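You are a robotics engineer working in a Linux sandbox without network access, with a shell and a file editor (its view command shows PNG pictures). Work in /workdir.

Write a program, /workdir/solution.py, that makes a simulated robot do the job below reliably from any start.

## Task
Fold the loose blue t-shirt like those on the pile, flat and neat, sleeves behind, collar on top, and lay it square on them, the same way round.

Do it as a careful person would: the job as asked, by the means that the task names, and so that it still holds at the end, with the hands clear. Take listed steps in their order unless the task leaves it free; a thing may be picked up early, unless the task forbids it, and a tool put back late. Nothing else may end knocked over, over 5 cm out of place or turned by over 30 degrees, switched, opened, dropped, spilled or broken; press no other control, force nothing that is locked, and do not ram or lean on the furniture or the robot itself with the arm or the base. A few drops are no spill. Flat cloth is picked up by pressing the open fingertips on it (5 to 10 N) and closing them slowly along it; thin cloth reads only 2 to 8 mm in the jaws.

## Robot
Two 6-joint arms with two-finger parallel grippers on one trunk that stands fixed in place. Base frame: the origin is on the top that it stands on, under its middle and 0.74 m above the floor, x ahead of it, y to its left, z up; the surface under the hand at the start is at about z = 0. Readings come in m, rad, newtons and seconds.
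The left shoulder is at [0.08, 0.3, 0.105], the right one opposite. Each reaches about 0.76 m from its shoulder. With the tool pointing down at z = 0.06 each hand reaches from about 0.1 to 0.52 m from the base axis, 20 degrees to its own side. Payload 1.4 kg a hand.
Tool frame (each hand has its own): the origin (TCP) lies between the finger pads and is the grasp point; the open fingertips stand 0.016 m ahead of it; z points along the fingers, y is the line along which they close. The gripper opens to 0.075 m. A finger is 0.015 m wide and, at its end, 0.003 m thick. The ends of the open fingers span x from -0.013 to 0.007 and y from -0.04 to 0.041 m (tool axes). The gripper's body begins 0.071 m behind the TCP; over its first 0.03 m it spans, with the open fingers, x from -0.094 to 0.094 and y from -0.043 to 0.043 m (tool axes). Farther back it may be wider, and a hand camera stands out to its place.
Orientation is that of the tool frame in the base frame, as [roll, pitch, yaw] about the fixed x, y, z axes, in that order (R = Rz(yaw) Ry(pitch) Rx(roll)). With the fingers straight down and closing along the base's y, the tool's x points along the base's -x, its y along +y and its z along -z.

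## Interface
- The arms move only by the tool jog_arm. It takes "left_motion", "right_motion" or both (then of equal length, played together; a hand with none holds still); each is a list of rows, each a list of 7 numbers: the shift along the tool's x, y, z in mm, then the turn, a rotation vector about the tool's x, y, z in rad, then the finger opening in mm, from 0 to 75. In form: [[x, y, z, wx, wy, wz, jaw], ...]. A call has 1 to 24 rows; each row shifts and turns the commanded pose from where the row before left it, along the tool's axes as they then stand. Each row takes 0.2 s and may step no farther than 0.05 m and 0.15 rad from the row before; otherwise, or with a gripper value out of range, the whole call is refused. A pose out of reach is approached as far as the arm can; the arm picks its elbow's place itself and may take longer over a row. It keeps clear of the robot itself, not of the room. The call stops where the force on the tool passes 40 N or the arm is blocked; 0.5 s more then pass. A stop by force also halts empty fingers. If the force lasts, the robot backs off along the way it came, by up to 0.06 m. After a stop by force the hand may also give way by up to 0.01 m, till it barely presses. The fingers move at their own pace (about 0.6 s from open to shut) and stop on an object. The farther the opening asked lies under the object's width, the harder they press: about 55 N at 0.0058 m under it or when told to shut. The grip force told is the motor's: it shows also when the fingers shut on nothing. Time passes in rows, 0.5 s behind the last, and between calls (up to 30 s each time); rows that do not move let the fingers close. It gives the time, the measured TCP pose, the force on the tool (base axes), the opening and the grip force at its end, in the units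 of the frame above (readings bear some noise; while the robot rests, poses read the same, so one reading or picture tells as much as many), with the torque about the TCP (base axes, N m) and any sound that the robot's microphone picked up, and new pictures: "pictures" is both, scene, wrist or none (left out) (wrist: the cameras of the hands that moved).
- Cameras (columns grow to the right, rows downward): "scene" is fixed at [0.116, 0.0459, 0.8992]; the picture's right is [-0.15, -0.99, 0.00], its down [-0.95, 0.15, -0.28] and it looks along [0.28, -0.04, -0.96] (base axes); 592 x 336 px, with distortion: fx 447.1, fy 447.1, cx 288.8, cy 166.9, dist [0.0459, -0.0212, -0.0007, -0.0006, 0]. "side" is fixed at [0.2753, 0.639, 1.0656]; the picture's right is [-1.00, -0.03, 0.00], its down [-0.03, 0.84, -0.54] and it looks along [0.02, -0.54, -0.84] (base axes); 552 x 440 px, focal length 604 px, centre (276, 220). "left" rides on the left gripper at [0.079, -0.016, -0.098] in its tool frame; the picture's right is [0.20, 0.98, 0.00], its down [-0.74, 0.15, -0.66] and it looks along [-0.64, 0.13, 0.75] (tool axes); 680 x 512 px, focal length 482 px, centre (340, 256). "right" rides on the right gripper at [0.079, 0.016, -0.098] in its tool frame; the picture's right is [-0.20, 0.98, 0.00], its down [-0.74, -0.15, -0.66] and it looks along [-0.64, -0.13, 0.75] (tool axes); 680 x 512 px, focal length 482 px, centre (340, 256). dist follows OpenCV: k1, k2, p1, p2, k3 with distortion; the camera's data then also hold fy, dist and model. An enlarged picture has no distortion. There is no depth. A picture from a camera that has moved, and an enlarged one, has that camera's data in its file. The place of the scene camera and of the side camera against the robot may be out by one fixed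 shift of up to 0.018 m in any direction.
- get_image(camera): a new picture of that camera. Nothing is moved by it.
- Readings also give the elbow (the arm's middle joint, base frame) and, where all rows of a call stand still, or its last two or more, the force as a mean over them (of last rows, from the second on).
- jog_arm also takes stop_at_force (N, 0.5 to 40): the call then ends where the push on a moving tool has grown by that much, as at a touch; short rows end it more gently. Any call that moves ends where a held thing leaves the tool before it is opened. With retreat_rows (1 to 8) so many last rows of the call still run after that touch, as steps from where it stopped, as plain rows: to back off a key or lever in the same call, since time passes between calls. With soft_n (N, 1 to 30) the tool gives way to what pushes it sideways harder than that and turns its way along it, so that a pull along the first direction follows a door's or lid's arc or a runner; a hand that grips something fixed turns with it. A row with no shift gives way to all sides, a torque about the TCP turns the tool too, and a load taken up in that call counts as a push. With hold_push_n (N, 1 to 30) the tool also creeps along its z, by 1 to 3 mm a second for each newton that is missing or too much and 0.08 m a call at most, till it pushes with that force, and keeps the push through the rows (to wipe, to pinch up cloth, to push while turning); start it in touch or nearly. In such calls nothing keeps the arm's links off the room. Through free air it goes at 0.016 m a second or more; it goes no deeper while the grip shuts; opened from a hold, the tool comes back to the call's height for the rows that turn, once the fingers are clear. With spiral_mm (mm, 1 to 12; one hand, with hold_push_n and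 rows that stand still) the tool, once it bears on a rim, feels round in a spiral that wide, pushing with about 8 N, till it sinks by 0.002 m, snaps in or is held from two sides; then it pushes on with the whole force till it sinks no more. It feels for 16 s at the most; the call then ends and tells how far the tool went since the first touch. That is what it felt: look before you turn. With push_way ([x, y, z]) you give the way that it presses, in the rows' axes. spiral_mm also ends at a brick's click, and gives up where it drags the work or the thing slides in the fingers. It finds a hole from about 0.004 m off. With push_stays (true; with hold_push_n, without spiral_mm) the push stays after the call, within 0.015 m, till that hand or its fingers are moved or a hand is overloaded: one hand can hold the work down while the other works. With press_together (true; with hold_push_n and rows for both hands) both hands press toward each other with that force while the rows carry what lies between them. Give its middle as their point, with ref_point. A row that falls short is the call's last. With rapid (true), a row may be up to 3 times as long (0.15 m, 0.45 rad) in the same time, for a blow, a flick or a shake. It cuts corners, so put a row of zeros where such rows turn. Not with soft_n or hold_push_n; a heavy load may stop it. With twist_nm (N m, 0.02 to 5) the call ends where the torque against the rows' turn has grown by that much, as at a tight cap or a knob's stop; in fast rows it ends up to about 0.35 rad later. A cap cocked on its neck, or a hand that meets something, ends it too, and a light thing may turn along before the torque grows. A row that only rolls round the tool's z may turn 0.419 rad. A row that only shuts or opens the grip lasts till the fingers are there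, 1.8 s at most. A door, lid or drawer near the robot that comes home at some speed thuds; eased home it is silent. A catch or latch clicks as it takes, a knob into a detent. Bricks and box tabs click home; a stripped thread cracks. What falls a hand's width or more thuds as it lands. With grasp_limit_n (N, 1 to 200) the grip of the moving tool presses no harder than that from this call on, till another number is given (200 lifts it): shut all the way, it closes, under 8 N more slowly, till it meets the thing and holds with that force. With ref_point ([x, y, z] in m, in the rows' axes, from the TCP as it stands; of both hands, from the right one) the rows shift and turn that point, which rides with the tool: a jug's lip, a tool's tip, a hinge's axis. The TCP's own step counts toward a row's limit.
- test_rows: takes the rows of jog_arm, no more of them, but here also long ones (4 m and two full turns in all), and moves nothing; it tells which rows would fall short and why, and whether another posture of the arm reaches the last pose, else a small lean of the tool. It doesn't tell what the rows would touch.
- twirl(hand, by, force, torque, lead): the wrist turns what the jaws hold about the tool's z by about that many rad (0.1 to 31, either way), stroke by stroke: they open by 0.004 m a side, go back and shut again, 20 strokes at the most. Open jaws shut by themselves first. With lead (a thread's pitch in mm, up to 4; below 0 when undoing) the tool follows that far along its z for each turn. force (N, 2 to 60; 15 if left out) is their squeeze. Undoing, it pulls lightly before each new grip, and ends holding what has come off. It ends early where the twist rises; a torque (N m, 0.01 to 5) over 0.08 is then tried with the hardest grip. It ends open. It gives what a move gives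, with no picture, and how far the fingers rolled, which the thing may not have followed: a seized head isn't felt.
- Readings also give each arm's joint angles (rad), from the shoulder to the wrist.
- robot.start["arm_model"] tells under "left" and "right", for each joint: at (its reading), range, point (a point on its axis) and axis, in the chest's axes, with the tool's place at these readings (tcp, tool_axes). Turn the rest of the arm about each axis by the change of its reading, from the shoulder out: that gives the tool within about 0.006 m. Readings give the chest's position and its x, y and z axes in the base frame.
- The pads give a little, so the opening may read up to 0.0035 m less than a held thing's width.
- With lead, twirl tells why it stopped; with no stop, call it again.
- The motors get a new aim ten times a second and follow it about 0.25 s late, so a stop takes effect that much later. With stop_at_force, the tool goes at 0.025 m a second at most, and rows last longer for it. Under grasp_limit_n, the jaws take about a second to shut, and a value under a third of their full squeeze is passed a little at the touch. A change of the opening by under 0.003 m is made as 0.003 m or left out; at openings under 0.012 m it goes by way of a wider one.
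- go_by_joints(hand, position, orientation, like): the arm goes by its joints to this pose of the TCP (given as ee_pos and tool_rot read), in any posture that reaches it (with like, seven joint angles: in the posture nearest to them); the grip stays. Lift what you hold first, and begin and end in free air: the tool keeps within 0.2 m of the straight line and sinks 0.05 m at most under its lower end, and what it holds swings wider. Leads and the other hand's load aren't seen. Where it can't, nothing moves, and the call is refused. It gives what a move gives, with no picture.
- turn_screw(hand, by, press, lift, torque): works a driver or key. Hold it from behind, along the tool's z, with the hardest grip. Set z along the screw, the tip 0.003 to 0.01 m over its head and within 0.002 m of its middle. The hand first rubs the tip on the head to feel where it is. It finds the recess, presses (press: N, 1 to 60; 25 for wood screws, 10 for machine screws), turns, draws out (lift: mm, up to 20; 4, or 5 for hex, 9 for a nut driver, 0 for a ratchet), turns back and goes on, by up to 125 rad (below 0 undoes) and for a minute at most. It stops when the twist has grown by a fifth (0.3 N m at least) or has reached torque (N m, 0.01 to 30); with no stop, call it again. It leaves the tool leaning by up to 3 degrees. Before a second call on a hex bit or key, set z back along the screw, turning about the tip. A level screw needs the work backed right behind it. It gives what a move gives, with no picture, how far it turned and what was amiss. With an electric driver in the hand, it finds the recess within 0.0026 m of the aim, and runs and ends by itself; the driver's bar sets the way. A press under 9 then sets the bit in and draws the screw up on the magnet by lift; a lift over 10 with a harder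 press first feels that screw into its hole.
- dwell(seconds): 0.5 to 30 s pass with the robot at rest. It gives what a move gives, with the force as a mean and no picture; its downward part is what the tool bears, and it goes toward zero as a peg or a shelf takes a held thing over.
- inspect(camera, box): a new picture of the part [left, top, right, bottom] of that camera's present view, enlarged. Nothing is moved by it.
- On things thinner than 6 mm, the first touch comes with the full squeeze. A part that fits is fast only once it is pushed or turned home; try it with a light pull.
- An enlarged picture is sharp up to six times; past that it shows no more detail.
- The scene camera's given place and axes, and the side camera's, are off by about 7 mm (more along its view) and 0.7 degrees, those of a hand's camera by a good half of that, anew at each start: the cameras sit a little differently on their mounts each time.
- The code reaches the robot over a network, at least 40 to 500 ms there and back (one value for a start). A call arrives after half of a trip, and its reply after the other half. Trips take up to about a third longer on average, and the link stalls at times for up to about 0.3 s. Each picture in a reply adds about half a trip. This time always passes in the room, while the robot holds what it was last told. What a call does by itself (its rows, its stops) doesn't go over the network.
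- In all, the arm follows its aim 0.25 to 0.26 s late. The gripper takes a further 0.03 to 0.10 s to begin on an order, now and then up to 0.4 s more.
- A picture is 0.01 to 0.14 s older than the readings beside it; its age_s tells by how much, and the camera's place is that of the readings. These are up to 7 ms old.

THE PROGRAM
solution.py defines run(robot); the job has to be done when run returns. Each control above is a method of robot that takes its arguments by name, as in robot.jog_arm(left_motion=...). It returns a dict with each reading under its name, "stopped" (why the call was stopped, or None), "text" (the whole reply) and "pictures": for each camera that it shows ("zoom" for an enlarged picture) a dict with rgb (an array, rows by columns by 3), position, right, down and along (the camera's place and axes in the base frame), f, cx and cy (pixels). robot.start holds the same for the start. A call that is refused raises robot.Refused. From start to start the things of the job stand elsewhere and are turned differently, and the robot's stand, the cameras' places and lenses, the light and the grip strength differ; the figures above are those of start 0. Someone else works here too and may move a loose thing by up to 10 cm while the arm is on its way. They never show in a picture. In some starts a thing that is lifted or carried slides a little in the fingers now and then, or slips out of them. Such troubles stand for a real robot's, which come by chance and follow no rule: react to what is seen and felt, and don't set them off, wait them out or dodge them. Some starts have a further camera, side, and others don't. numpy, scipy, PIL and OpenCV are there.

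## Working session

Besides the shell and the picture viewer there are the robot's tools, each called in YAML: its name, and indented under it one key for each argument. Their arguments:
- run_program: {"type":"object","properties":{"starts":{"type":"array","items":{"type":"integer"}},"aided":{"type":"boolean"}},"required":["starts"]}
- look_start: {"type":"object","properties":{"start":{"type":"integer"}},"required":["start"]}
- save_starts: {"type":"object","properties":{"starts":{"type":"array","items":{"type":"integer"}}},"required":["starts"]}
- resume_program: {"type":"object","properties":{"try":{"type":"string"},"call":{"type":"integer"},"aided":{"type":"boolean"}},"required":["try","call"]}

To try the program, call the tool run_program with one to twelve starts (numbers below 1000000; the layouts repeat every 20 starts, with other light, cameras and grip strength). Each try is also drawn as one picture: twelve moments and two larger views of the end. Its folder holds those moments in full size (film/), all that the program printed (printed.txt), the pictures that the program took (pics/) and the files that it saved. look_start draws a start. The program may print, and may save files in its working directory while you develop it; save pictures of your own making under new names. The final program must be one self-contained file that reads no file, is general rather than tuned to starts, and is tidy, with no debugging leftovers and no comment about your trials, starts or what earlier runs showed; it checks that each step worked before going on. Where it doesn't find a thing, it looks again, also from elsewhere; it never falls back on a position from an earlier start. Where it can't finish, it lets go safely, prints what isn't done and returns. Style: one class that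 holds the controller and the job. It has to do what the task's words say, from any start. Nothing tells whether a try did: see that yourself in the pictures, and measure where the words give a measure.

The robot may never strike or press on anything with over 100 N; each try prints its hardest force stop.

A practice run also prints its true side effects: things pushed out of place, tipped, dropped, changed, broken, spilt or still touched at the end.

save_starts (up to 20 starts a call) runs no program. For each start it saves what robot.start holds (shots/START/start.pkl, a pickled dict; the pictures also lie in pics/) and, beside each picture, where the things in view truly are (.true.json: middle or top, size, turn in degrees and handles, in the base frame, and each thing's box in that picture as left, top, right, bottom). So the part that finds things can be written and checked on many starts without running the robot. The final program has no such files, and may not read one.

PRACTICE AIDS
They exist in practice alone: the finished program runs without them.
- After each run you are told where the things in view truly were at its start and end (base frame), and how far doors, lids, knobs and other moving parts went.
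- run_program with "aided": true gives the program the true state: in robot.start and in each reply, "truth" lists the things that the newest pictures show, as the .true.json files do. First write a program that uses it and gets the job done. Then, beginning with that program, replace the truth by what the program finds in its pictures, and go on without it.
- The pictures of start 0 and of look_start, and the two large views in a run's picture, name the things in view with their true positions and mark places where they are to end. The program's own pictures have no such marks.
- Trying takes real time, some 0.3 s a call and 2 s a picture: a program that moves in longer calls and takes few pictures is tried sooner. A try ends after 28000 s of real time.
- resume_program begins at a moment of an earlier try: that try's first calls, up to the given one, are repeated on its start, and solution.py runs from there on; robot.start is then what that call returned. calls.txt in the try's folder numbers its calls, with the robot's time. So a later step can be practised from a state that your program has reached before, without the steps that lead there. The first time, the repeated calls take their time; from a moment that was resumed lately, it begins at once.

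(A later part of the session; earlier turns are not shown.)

```bash
cd /workdir; cat dev/p1.py
```

```text
"""Folds a t-shirt that lies face down and lays it on a pile of folded ones.

A frame is (x, y, yaw) on the table. In a frame, u runs toward the collar and v to the left of it.
A pose of a hand is (position, rotation, jaw opening in mm, force that it exerts in N).
"""
import cv2
import numpy as np
from scipy.optimize import least_squares, lsq_linear
from scipy.spatial import cKDTree
from scipy.spatial.transform import Rotation

HANDS = ('left', 'right')
SIDE = {'left': 1, 'right': -1}
UP = np.array([0.0, 0.0, 1.0])
DOWN = np.diag([-1.0, 1.0, -1.0])
FREE = np.zeros(3)

# The arm: its moving joints, their stiffness (N m / rad) and how far friction makes them trail (rad).
JOINTS = [0, 1, 3, 4, 5, 6]
STIFFNESS = np.array([80.0, 80.0, 80.0, 10.0, 10.0, 10.0])
LAG_RISING = np.array([0.007, 0.013, 0.015, 0.018, 0.018, 0.020])
LAG_FALLING = np.array([0.007, 0.013, 0.023, 0.018, 0.018, 0.020])
TIP = 0.016

# Likely size of the unknown errors: a camera's shift and turn, then an arm's base shift and joint offsets.
SCENE_SPREAD = np.repeat([0.012, 0.01], 3)
HAND_SPREAD = np.repeat([0.003, 0.006, 0.02, 0.03, 0.03], 3)

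# The cut of the shirt, from the middle of its hem.
HALF_SHIRT = np.array([(0, 0), (0, 0.1665), (0.263, 0.1675), (0.2505, 0.206), (0.336, 0.260), (0.349, 0.253),
                       (0.393, 0.178), (0.436, 0.074), (0.451, 0.054), (0.441, 0.038), (0.435, 0)])
FOLD_LINE = 0.094
HALF_STRIP = np.r_[[(0, 0), (0, FOLD_LINE), (0.428, FOLD_LINE)], HALF_SHIRT[7:]]
# Its outline when flat, with the left side folded in, and with both; and its size when folded in two.
SHIRT, ONE_SLEEVE, STRIP = (np.r_[left, right[-2:0:-1] * [1, -1]] for left, right in
                            ((HALF_SHIRT, HALF_SHIRT), (HALF_STRIP, HALF_SHIRT), (HALF_STRIP, HALF_STRIP)))
FOLDED = np.array([0.229, 0.189])

# The cloth that a side fold's bend takes up, and the angle at which the jaws stand across a shoulder's corner.
BEND = 0.016
SPLAY = 0.45

# The height of the pile, and how far a neat shirt's size and edges may differ from the pile's.
PILE_TOP = 0.042
NEAT = 0.025

# Where both arms can work on the shirt, and how far it may be set aside from there to clear the pile.
WORK = np.array([0.08, 0.02, 0.0])
ASIDE = np.array([0.0, -0.04, -0.18])

# In the folded shirt's frame: where it is held to be dragged, and the point that it then swivels about.
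GRIP = np.array([-0.035, 0.088])
PIVOT = GRIP * (1 - 0.17 / np.linalg.norm(GRIP))
# How far the dragged shirt trails behind the hand (u, v, yaw), and how far the drag turns its top layer.
TRAIL = (-0.001, 0.015, 0.06)
PRINT_SKEW = 0.045

# The foot of the left arm, with a margin.
LEFT_FOOT = np.array([(0.0, 0.24), (0.0, 0.36), (0.122, 0.36), (0.122, 0.24)])

# Spots that the left hand's camera is held over to search the table.
LOOKOUTS = np.array([(0.27, 0.47, 0), (0.45, 0.35, 0), (0.4, 0.05, 0), (0.22, 0.1, 0)])

# The part of the table that is mapped, and the map's cell.
MAP_LOW, MAP_HIGH, CELL = np.array([0.0, -0.42]), np.array([0.74, 0.76]), 0.002
MAP_X, MAP_Y = np.meshgrid(*(np.arange(low, high, CELL) for low, high in zip(MAP_LOW, MAP_HIGH)), indexing='ij')


def turn(vector):
    return cv2.Rodrigues(np.asarray(vector, float))[0]


def turn_vector(matrix):
    return Rotation.from_matrix(matrix).as_rotvec()


def wrapped(angle):
    return (angle + np.pi) % (2 * np.pi) - np.pi


def heading(yaw):
    return np.array([np.cos(yaw), np.sin(yaw), 0.0])


def tool(yaw, lean=0.0, toward=0.0):
    """A tool turned by yaw whose fingers lean out of the vertical in the direction 'toward'."""
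    return turn(-lean * heading(toward + np.pi / 2)) @ turn(yaw * UP) @ DOWN


def holding(tip, R):
    """The pose of a shut hand with its fingertips at this point."""
    return tip - TIP * R[:, 2], R, 0, FREE


def place(frame, u, v, z=0.0):
    """The point of the base frame that lies at u, v in the frame."""
    return np.array([frame[0], frame[1], z]) + u * heading(frame[2]) + v * heading(frame[2] + np.pi / 2)


def into(frame, points):
    return (points[..., :2] - frame[:2]) @ turn(frame[2] * UP)[:2, :2]


def out_of(frame, points):
    return points @ turn(frame[2] * UP)[:2, :2].T + frame[:2]


def shifted(frame, u, v=0.0, angle=0.0):
    return np.r_[place(frame, u, v)[:2], frame[2] + angle]


def swivelled(frame, pivot, angle):
    """The frame turned about one of its own points."""
    yaw = frame[2] + angle
    return np.r_[out_of(frame, pivot) - out_of(np.array([0, 0, yaw]), pivot), yaw]


def agree(a, b, distance, angle):
    """Whether two frames lie that close together."""
    return np.hypot(*(a - b)[:2]) < distance and abs(wrapped(a[2] - b[2])) < angle


def box(size):
    return np.array([(-1, -1), (-1, 1), (1, 1), (1, -1)]) * size / 2


def misfit(a, b, size):
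    """How far the corners of a box of that size in one frame lie from their places in the other."""
    return np.abs(into(b, out_of(a, box(size))) - box(size)).max()


def encloses(polygon, point):
    return cv2.pointPolygonTest(polygon.astype(np.float32), tuple(map(float, point)), False) >= 0


def apart(a, b):
    """The gap between two convex polygons; below zero where they overlap."""
    edges = np.r_[a - np.roll(a, 1, 0), b - np.roll(b, 1, 0)]
    normals = edges[:, ::-1] * [1, -1] / np.linalg.norm(edges, axis=1)[:, None]
    on_a, on_b = a @ normals.T, b @ normals.T
    return max((on_a.min(0) - on_b.max(0)).max(), (on_b.min(0) - on_a.max(0)).max())


def outline_gap(polygon):
    """A function that gives the signed distance of points from the polygon's outline."""
    ends = zip(polygon, np.roll(polygon, -1, 0))
    dots = np.concatenate([np.linspace(a, b, int(np.linalg.norm(b - a) / 0.001) + 1, endpoint=False) for a, b in ends])
    normals = (np.roll(dots, -1, 0) - dots)[:, ::-1] * [-1, 1]
    tree = cKDTree(dots)

    def gap(points):
        distance, nearest = tree.query(points)
        offset = np.sum((points - dots[nearest]) * normals[nearest], 1) / np.linalg.norm(normals[nearest], axis=1)
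        return np.where(distance > 0.002, np.copysign(distance, offset), offset)
    return gap


def camera_axes(camera):
    return np.array([camera['right'], camera['down'], camera['along']])


def project(camera, points):
    offset = np.asarray(points, float) - camera['position']
    depth = np.maximum(offset @ camera['along'], 1e-6)
    x, y = offset @ camera['right'] / depth, offset @ camera['down'] / depth
    if 'dist' in camera:
        k1, k2, p1, p2, k3 = camera['dist']
        r2 = np.minimum(x * x + y * y, 1.5)
        gain = 1 + r2 * (k1 + r2 * (k2 + r2 * k3))
        x, y = x * gain + 2 * p1 * x * y + p2 * (r2 + 2 * x * x), y * gain + p1 * (r2 + 2 * y * y) + 2 * p2 * x * y
    return np.stack([camera['cx'] + camera['f'] * x, camera['cy'] + camera.get('fy', camera['f']) * y], -1)


def sight_lines(camera, pixels):
    if not len(pixels):
        return np.zeros((0, 3))
    lens = np.array([[camera['f'], 0, camera['cx']], [0, camera.get('fy', camera['f']), camera['cy']], [0, 0, 1.0]])
    flat = cv2.undistortPoints(pixels[:, None], lens, np.array(camera.get('dist', np.zeros(5)), float))[:, 0]
    return np.c_[flat, np.ones(len(flat))]


def on_plane(camera, lines, z):
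    """Where the sight lines meet the plane at height z, and how far off that is."""
    ways = lines @ camera_axes(camera)
    reach = (z - camera['position'][2]) / np.minimum(ways[:, 2], -1e-3)
    return (camera['position'] + ways * reach[:, None])[:, :2], reach


def top_view(camera, image, z):
    """The image laid on the plane at height z: rows along x, columns along y, zero where unseen."""
    cells = np.stack([MAP_X, MAP_Y, np.full_like(MAP_X, z)], -1)
    pixel = np.clip(project(camera, cells) - 0.5, -9, 1e4).astype(np.float32)
    return cv2.remap(image.astype(np.float32), pixel[..., 0], pixel[..., 1], cv2.INTER_LINEAR)


def map_points(mask):
    return np.argwhere(mask) * CELL + MAP_LOW


def map_mask(polygon):
    corners = np.round((polygon - MAP_LOW) / CELL)[:, ::-1].astype(np.int32)
    return cv2.fillPoly(np.zeros(MAP_X.shape, np.uint8), [corners], 1) > 0


def grown(mask, size):
    return cv2.dilate(mask.astype(np.uint8), np.ones((size, size))) > 0


def shrunk(mask, size):
    return cv2.erode(mask.astype(np.uint8), np.ones((size, size))) > 0


def cloth_and_table(rgb, share=0.36):
    """Masks of cloth and table, parted at that share of the way from the table's hue to the cloth's blue."""
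    smooth = cv2.GaussianBlur(rgb.astype(np.float32), (0, 0), 0.8)
    light = smooth[..., 0] / np.percentile(smooth[..., 0], 90)
    blue = (smooth[..., 2] - smooth[..., 0]) / (smooth.sum(-1) + 30)
    blue -= np.median(blue[light > 0.7])
    cloth = grown(shrunk(blue > share * np.median(np.r_[0.3, blue[blue > 0.15]]), 5), 5)
    return cloth, (light > 0.5) & ~cloth


def cloth_edge(camera):
    """Sight lines to the places where the cloth ends on the bare table."""
    cloth, table = cloth_and_table(camera['rgb'])
    hidden = grown(shrunk(~cloth & ~table, 7), 15)
    rows, columns = np.nonzero(cloth & ~shrunk(cloth, 3) & grown(table, 7) & ~hidden)
    return sight_lines(camera, np.c_[columns, rows] + 0.5)


def pattern(weights, frame):
    """The cells of a map that carry weight, as points in the frame, and their shares of the weight."""
    return into(frame, map_points(weights != 0)), weights[weights != 0] / np.abs(weights).sum()


def outline_pattern(polygon):
    """A pattern of cloth inside the polygon and table round it."""
    frame = np.r_[(MAP_LOW + MAP_HIGH) / 2 - polygon.mean(0), 0]
    inside = map_mask(out_of(frame, polygon))
    return pattern(2.0 * inside - grown(inside, 19), frame)


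def best_match(evidence, points, weights, yaws, step=1):
    """The frame in which a pattern agrees best with the map of evidence, and its score (1 at best)."""
    cell = step * CELL
    half = int(np.linalg.norm(points, axis=1).max() / cell) + 2
    coarse = cv2.blur(evidence, (step, step))[::step, ::step]
    best = (-np.inf, None)
    for yaw in yaws:
        kernel = np.zeros((2 * half + 1, 2 * half + 1), np.float32)
        np.add.at(kernel, tuple(np.round(out_of(np.array([0, 0, yaw]), points) / cell).astype(int).T + half), weights)
        score = cv2.filter2D(coarse, -1, kernel, borderType=cv2.BORDER_CONSTANT)
        at = np.unravel_index(score.argmax(), score.shape)
        if score[at] > best[0]:
            best = (score[at], np.r_[MAP_LOW + cell * np.array(at), wrapped(yaw)])
    return best[1], float(best[0])


def silhouette(evidence, spot):
    """The outline of the piece of cloth that lies at the spot or nearest to it; None if there is none."""
    cloth = grown(shrunk(evidence > 0.3, 3), 3).astype(np.uint8)
    shapes = cv2.findContours(cloth, cv2.RETR_EXTERNAL, cv2.CHAIN_APPROX_NONE)[0]
    shapes = [(shape[:, 0, ::-1] * CELL + MAP_LOW).astype(np.float32) for shape in shapes]
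    return max((shape for shape in shapes if cv2.contourArea(shape) > 0.012), default=None,
               key=lambda shape: cv2.pointPolygonTest(shape, (float(spot[0]), float(spot[1])), True))


def rectangle(outline, yaw):
    """The frame and size of the rectangle along the outline's straight sides that is turned least from yaw."""
    hull = cv2.convexHull(outline)[:, 0]
    sides = (hull - np.roll(hull, 1, 0)) @ [1, 1j]
    for sharpness in (0, 3, 3):
        slants = np.exp(4j * (np.angle(sides) - yaw))
        yaw += np.angle(np.sum(np.abs(sides) * np.exp(sharpness * slants.real) * slants)) / 4
    flat = into(np.array([0, 0, yaw]), hull)
    middle = out_of(np.array([0, 0, yaw]), (flat.min(0) + flat.max(0)) / 2)
    return np.r_[middle, wrapped(yaw)], np.ptp(flat, axis=0) + CELL


def flanks(edge, u):
    """How far to the left of its frame the strip's left and right edges lie at u."""
    near = edge[np.abs(edge[:, 0] - u) < 0.02, 1]
    found = [near[np.abs(side * near - FOLD_LINE) < 0.06] for side in (1, -1)]
    return np.array([np.median(v) if len(v) > 3 else side * FOLD_LINE for v, side in zip(found, (1, -1))])


def centred(frame, edge, low, high):
    """The frame set on the line that runs midway between the strip's flanks at u = low and u = high."""
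    slope, v = np.polyfit([low, high], [flanks(edge, low).mean(), flanks(edge, high).mean()], 1)
    return shifted(frame, 0, v, slope)


class ShirtFolder:
    """The controller and the job. A step that cannot be finished raises RuntimeError."""

    def __init__(self, robot):
        self.robot = robot
        self.last = robot.start
        self.errors = {'scene': np.zeros(6), 'left': np.zeros(15), 'right': np.zeros(15)}
        self.model, self.aim, self.q, self.lag, self.jaw = {}, {}, {}, {}, {}
        chest = np.array(robot.start['chest position'])
        for hand in HANDS:
            m = robot.start['arm_model'][hand]
            axes = np.array(m['axis'])[JOINTS]
            self.model[hand] = dict(
                at=np.array(m['at'])[JOINTS], range=np.array(m['range'])[JOINTS],
                point=np.array(m['point'])[JOINTS] + chest, axis=axes / np.linalg.norm(axes, axis=1)[:, None],
                tcp=np.array(m['tcp']) + chest, tool=Rotation.from_matrix(np.array(m['tool_axes']).T).as_matrix())
            self.jaw[hand] = min(75.0, 1000 * self.last[hand + '_gripper_width'])
        camera = robot.start['pictures']['left']
        p, R, _ = self.forward('left', self.joints('left'))
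        self.mount = R.T @ (camera['position'] - p), R.T @ camera_axes(camera).T
        self.cut = SHIRT
        self.bare = self.outline = self.motif = None
        self.watched = np.ones(MAP_X.shape, bool)

    # Kinematics

    def forward(self, hand, q):
        """The tool's pose as the robot reads it at these joint angles, and its Jacobian."""
        m = self.model[hand]
        R, t = np.eye(3), np.zeros(3)
        points, axes = np.empty((6, 3)), np.empty((6, 3))
        for i in range(6):
            points[i], axes[i] = R @ m['point'][i] + t, R @ m['axis'][i]
            step = turn(axes[i] * (q[i] - m['at'][i]))
            R, t = step @ R, step @ (t - points[i]) + points[i]
        p = R @ m['tcp'] + t
        return p, R @ m['tool'], np.r_[np.cross(axes, p - points).T, axes.T]

    def actual(self, hand, q):
        """The same with the arm's errors put right."""
        p, R, J = self.forward(hand, q + self.errors[hand][9:])
        return p + self.errors[hand][6:9], R, J

    def inverse(self, hand, p, R, q=None):
        """Joint angles that truly reach p, as near to the rotation R as the arm can be there."""
        m = self.model[hand]
        if q is None:
            q = m['at'].copy()
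            radial = self.radial(hand, p)
            q[0] = radial * m['axis'][0, 2]
            q[5] = np.clip(wrapped(np.arctan2(-R[0, 1], R[1, 1]) - radial) * m['axis'][5, 2], -2, 2)
        weight = np.array([1, 1, 1, 0.05, 0.05, 0.05])
        low, high = m['range'][:, 0] + 0.05, m['range'][:, 1] - 0.05
        low[2], high[3] = 0.6, 1.38
        q = np.clip(q, low, high)
        for _ in range(30):
            at, rot, J = self.actual(hand, q)
            error = np.r_[p - at, cv2.Rodrigues(R @ rot.T)[0].ravel()] * weight
            change = lsq_linear(np.r_[J * weight[:, None], 1e-3 * np.eye(6)], np.r_[error, np.zeros(6)], method='bvls',
                                bounds=(np.maximum(low - q, -0.4), np.minimum(high - q, 0.4))).x
            q = q + change
            if np.abs(change).max() < 2e-3:
                break
        return q

    def radial(self, hand, p):
        base = self.model[hand]['point'][0]
        return np.arctan2(p[1] - base[1], p[0] - base[0])

    def reach(self, hand, p):
        return np.hypot(*(p[:2] - self.model[hand]['point'][0, :2]))

    def handy_yaw(self, hand, p, yaw):
        """This yaw or its opposite, whichever twists the wrist less at p."""
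        radial = self.radial(hand, p)
        return radial + wrapped(2 * (yaw - radial)) / 2

    def joints(self, hand):
        return np.array(self.last[hand + '_joint angles'])[JOINTS]

    def measured(self, hand):
        return self.actual(hand, self.joints(hand))[:2]

    def planned(self, hand):
        return self.actual(hand, self.q[hand])[:2]

    # Motion

    def anchor(self, hand):
        """Gives the arm an absolute aim where it stands, so that the relative rows start from a known pose."""
        self.q[hand], self.lag[hand] = self.joints(hand), np.zeros(6)
        p, R = np.array(self.last[hand + '_ee_pos']), self.last[hand + '_tool_rot']
        self.aim[hand] = (p, Rotation.from_euler('xyz', R).as_matrix())
        self.last = self.robot.go_by_joints(hand=hand, position=p.tolist(), orientation=list(R))

    def motor_aim(self, hand, p, R, force):
        """The pose to command so that the soft joints, with their friction, reach p and R and exert the force."""
        q = self.inverse(hand, p, R, self.q[hand])
        self.lag[hand] = np.clip(self.lag[hand] + 4 * (q - self.q[hand]), -LAG_FALLING, LAG_RISING)
        self.q[hand] = q
        give = force @ self.actual(hand, q)[2][:3] / STIFFNESS
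        limits = self.model[hand]['range']
        return self.forward(hand, np.clip(q + self.lag[hand] + give, limits[:, 0] + 0.01, limits[:, 1] - 0.01))[:2]

    def play(self, paths, **options):
        """Moves the hands together along their lists of poses; says if they got there. A stop resets both aims."""
        rows = {hand: [] for hand in paths}
        for k in range(max(map(len, paths.values()))):
            steps = {hand: path[min(k, len(path) - 1)] for hand, path in paths.items()}
            aims = {hand: self.motor_aim(hand, p, R, force) for hand, (p, R, _, force) in steps.items()}
            parts = int(max(max(np.linalg.norm(p - self.aim[hand][0]) / 0.049,
                                np.linalg.norm(turn_vector(self.aim[hand][1].T @ R)) / 0.148)
                            for hand, (p, R) in aims.items())) + 1
            for hand, (p, R) in aims.items():
                p0, R0 = self.aim[hand]
                spin = turn_vector(R0.T @ R) / parts
                self.jaw[hand] = float(steps[hand][2])
                for i in range(parts):
                    shift = (R0 @ turn(spin * i)).T @ (p - p0) * 1000 / parts
                    rows[hand].append([*map(float, shift), *map(float, spin), self.jaw[hand]])
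                self.aim[hand] = (p, R)
        for i in range(0, len(rows[hand]), 24):
            self.last = self.robot.jog_arm(**{hand + '_motion': rows[hand][i:i + 24] for hand in rows}, **options)
            if self.last['stopped'] or 'out of reach' in self.last['text']:
                for hand in HANDS:
                    self.anchor(hand)
                return False
        return True

    def line(self, hand, *stops, step=0.025, start=None):
        """Poses along straight lines through the stops."""
        p0, R0, jaw0, force0 = start or (*self.planned(hand), self.jaw[hand], FREE)
        path = []
        for p, R, jaw, force in stops:
            spin = turn_vector(R0.T @ R)
            n = int(max(np.linalg.norm(p - p0) / step, np.linalg.norm(spin) / 0.11)) + 1
            path += [(p0 + (p - p0) * t, R0 @ turn(spin * t), jaw0 + (jaw - jaw0) * t, force0 + (force - force0) * t)
                     for t in np.arange(1, n + 1) / n]
            p0, R0, jaw0, force0 = p, R, jaw, force
        return path

    def swing(self, hand, p, R, jaw):
        """Poses of a free move by the joints that doesn't dip on its way."""
        q0, q1 = self.q[hand], self.inverse(hand, p, R)
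        p0, R0, _ = self.actual(hand, q0)
        p1, R1, _ = self.actual(hand, q1)
        n = int(max(np.linalg.norm(p1 - p0) / 0.036, np.linalg.norm(turn_vector(R0.T @ R1)) / 0.115)) + 1
        path = []
        for t in np.arange(1, n + 1) / n:
            at, rot, _ = self.actual(hand, q0 + (q1 - q0) * t)
            at[2] = max(at[2], p0[2] + (p1[2] - p0[2]) * t)
            path.append((at, rot, jaw, FREE))
        return path

    @staticmethod
    def touching(spot, R, jaw):
        """The TCP's place when the middle of the fingertips is over the spot and their lowest corner at its height."""
        return spot - TIP * R[:, 2] + UP * (abs(R[2, 1]) * (jaw / 2000 + 0.002) + abs(R[2, 0]) * 0.005)

    # Seeing

    def snap(self, name):
        picture = self.robot.get_image(camera=name)['pictures'][name]
        return dict(picture, name=name, q=self.joints(name) if name in HANDS else None)

    def corrected(self, view):
        """The picture with its camera's errors put right."""
        name, errors = view['name'], self.errors[view['name']]
        if name in HANDS:
            p, R, _ = self.forward(name, view['q'])
            true_p, true_R, _ = self.actual(name, view['q'])
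            position = true_p + true_R @ (R.T @ (view['position'] - p) + errors[:3])
            rotation = true_R @ turn(errors[3:6]) @ R.T
        else:
            position, rotation = view['position'] + errors[:3], turn(errors[3:6])
        return dict(view, position=position, **{axis: rotation @ view[axis] for axis in ('right', 'down', 'along')})

    def evidence(self, view, z):
        """A map that is 1 on cloth, -1 on the table and 0 where neither is seen."""
        cloth, table = cloth_and_table(view['rgb'])
        return top_view(self.corrected(view), 1.0 * cloth - table, z)

    def fit_cameras(self, views, shirt):
        """Fits the errors of these cameras and arms to the flat shirt's outline; gives each picture's agreement."""
        gap = outline_gap(SHIRT)
        names = sorted({view['name'] for view in views})
        spreads = [HAND_SPREAD if name in HANDS else SCENE_SPREAD for name in names]
        sightings = []
        for view in views:
            lines = cloth_edge(view)
            points, reach = on_plane(self.corrected(view), lines, 0.002)
            leeway = 0.025 + 0.12 * reach * (view['name'] in HANDS)
            chosen = np.flatnonzero(np.abs(gap(into(shirt, points))) < np.minimum(leeway, 0.09))
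            chosen = chosen[::len(chosen) // 150 + 1]
            noise = 0.0005 + 0.008 * reach[chosen] ** 2 if view['name'] in HANDS else 0.001
            sightings.append((view, lines[chosen], noise))

        def gaps(x):
            for name, spread, part in zip(names, spreads, np.split(x[3:], np.cumsum([len(s) for s in spreads]))):
                self.errors[name] = part * spread
            frame = shirt + 0.01 * x[:3]
            return [gap(into(frame, on_plane(self.corrected(view), lines, 0.002)[0])) / noise
                    for view, lines, noise in sightings]

        def cost(x, scale):
            off = np.concatenate(gaps(x))
            drift = [self.actual(view['name'], view['q'])[0] - self.forward(view['name'], view['q'])[0]
                     for view in views if view['name'] in HANDS]
            return np.r_[off / np.sqrt(1 + np.abs(off) / scale + (off / scale) ** 2), 4 * x[3:], 400 * np.ravel(drift)]

        x = np.concatenate([np.zeros(3)] + [self.errors[name] / spread for name, spread in zip(names, spreads)])
        for scale in (30, 8, 3):
            x = least_squares(cost, x, args=(scale,), max_nfev=8).x
        return [np.mean(np.abs(m) < 4) if len(m) else 0.0 for m in gaps(x)]
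```

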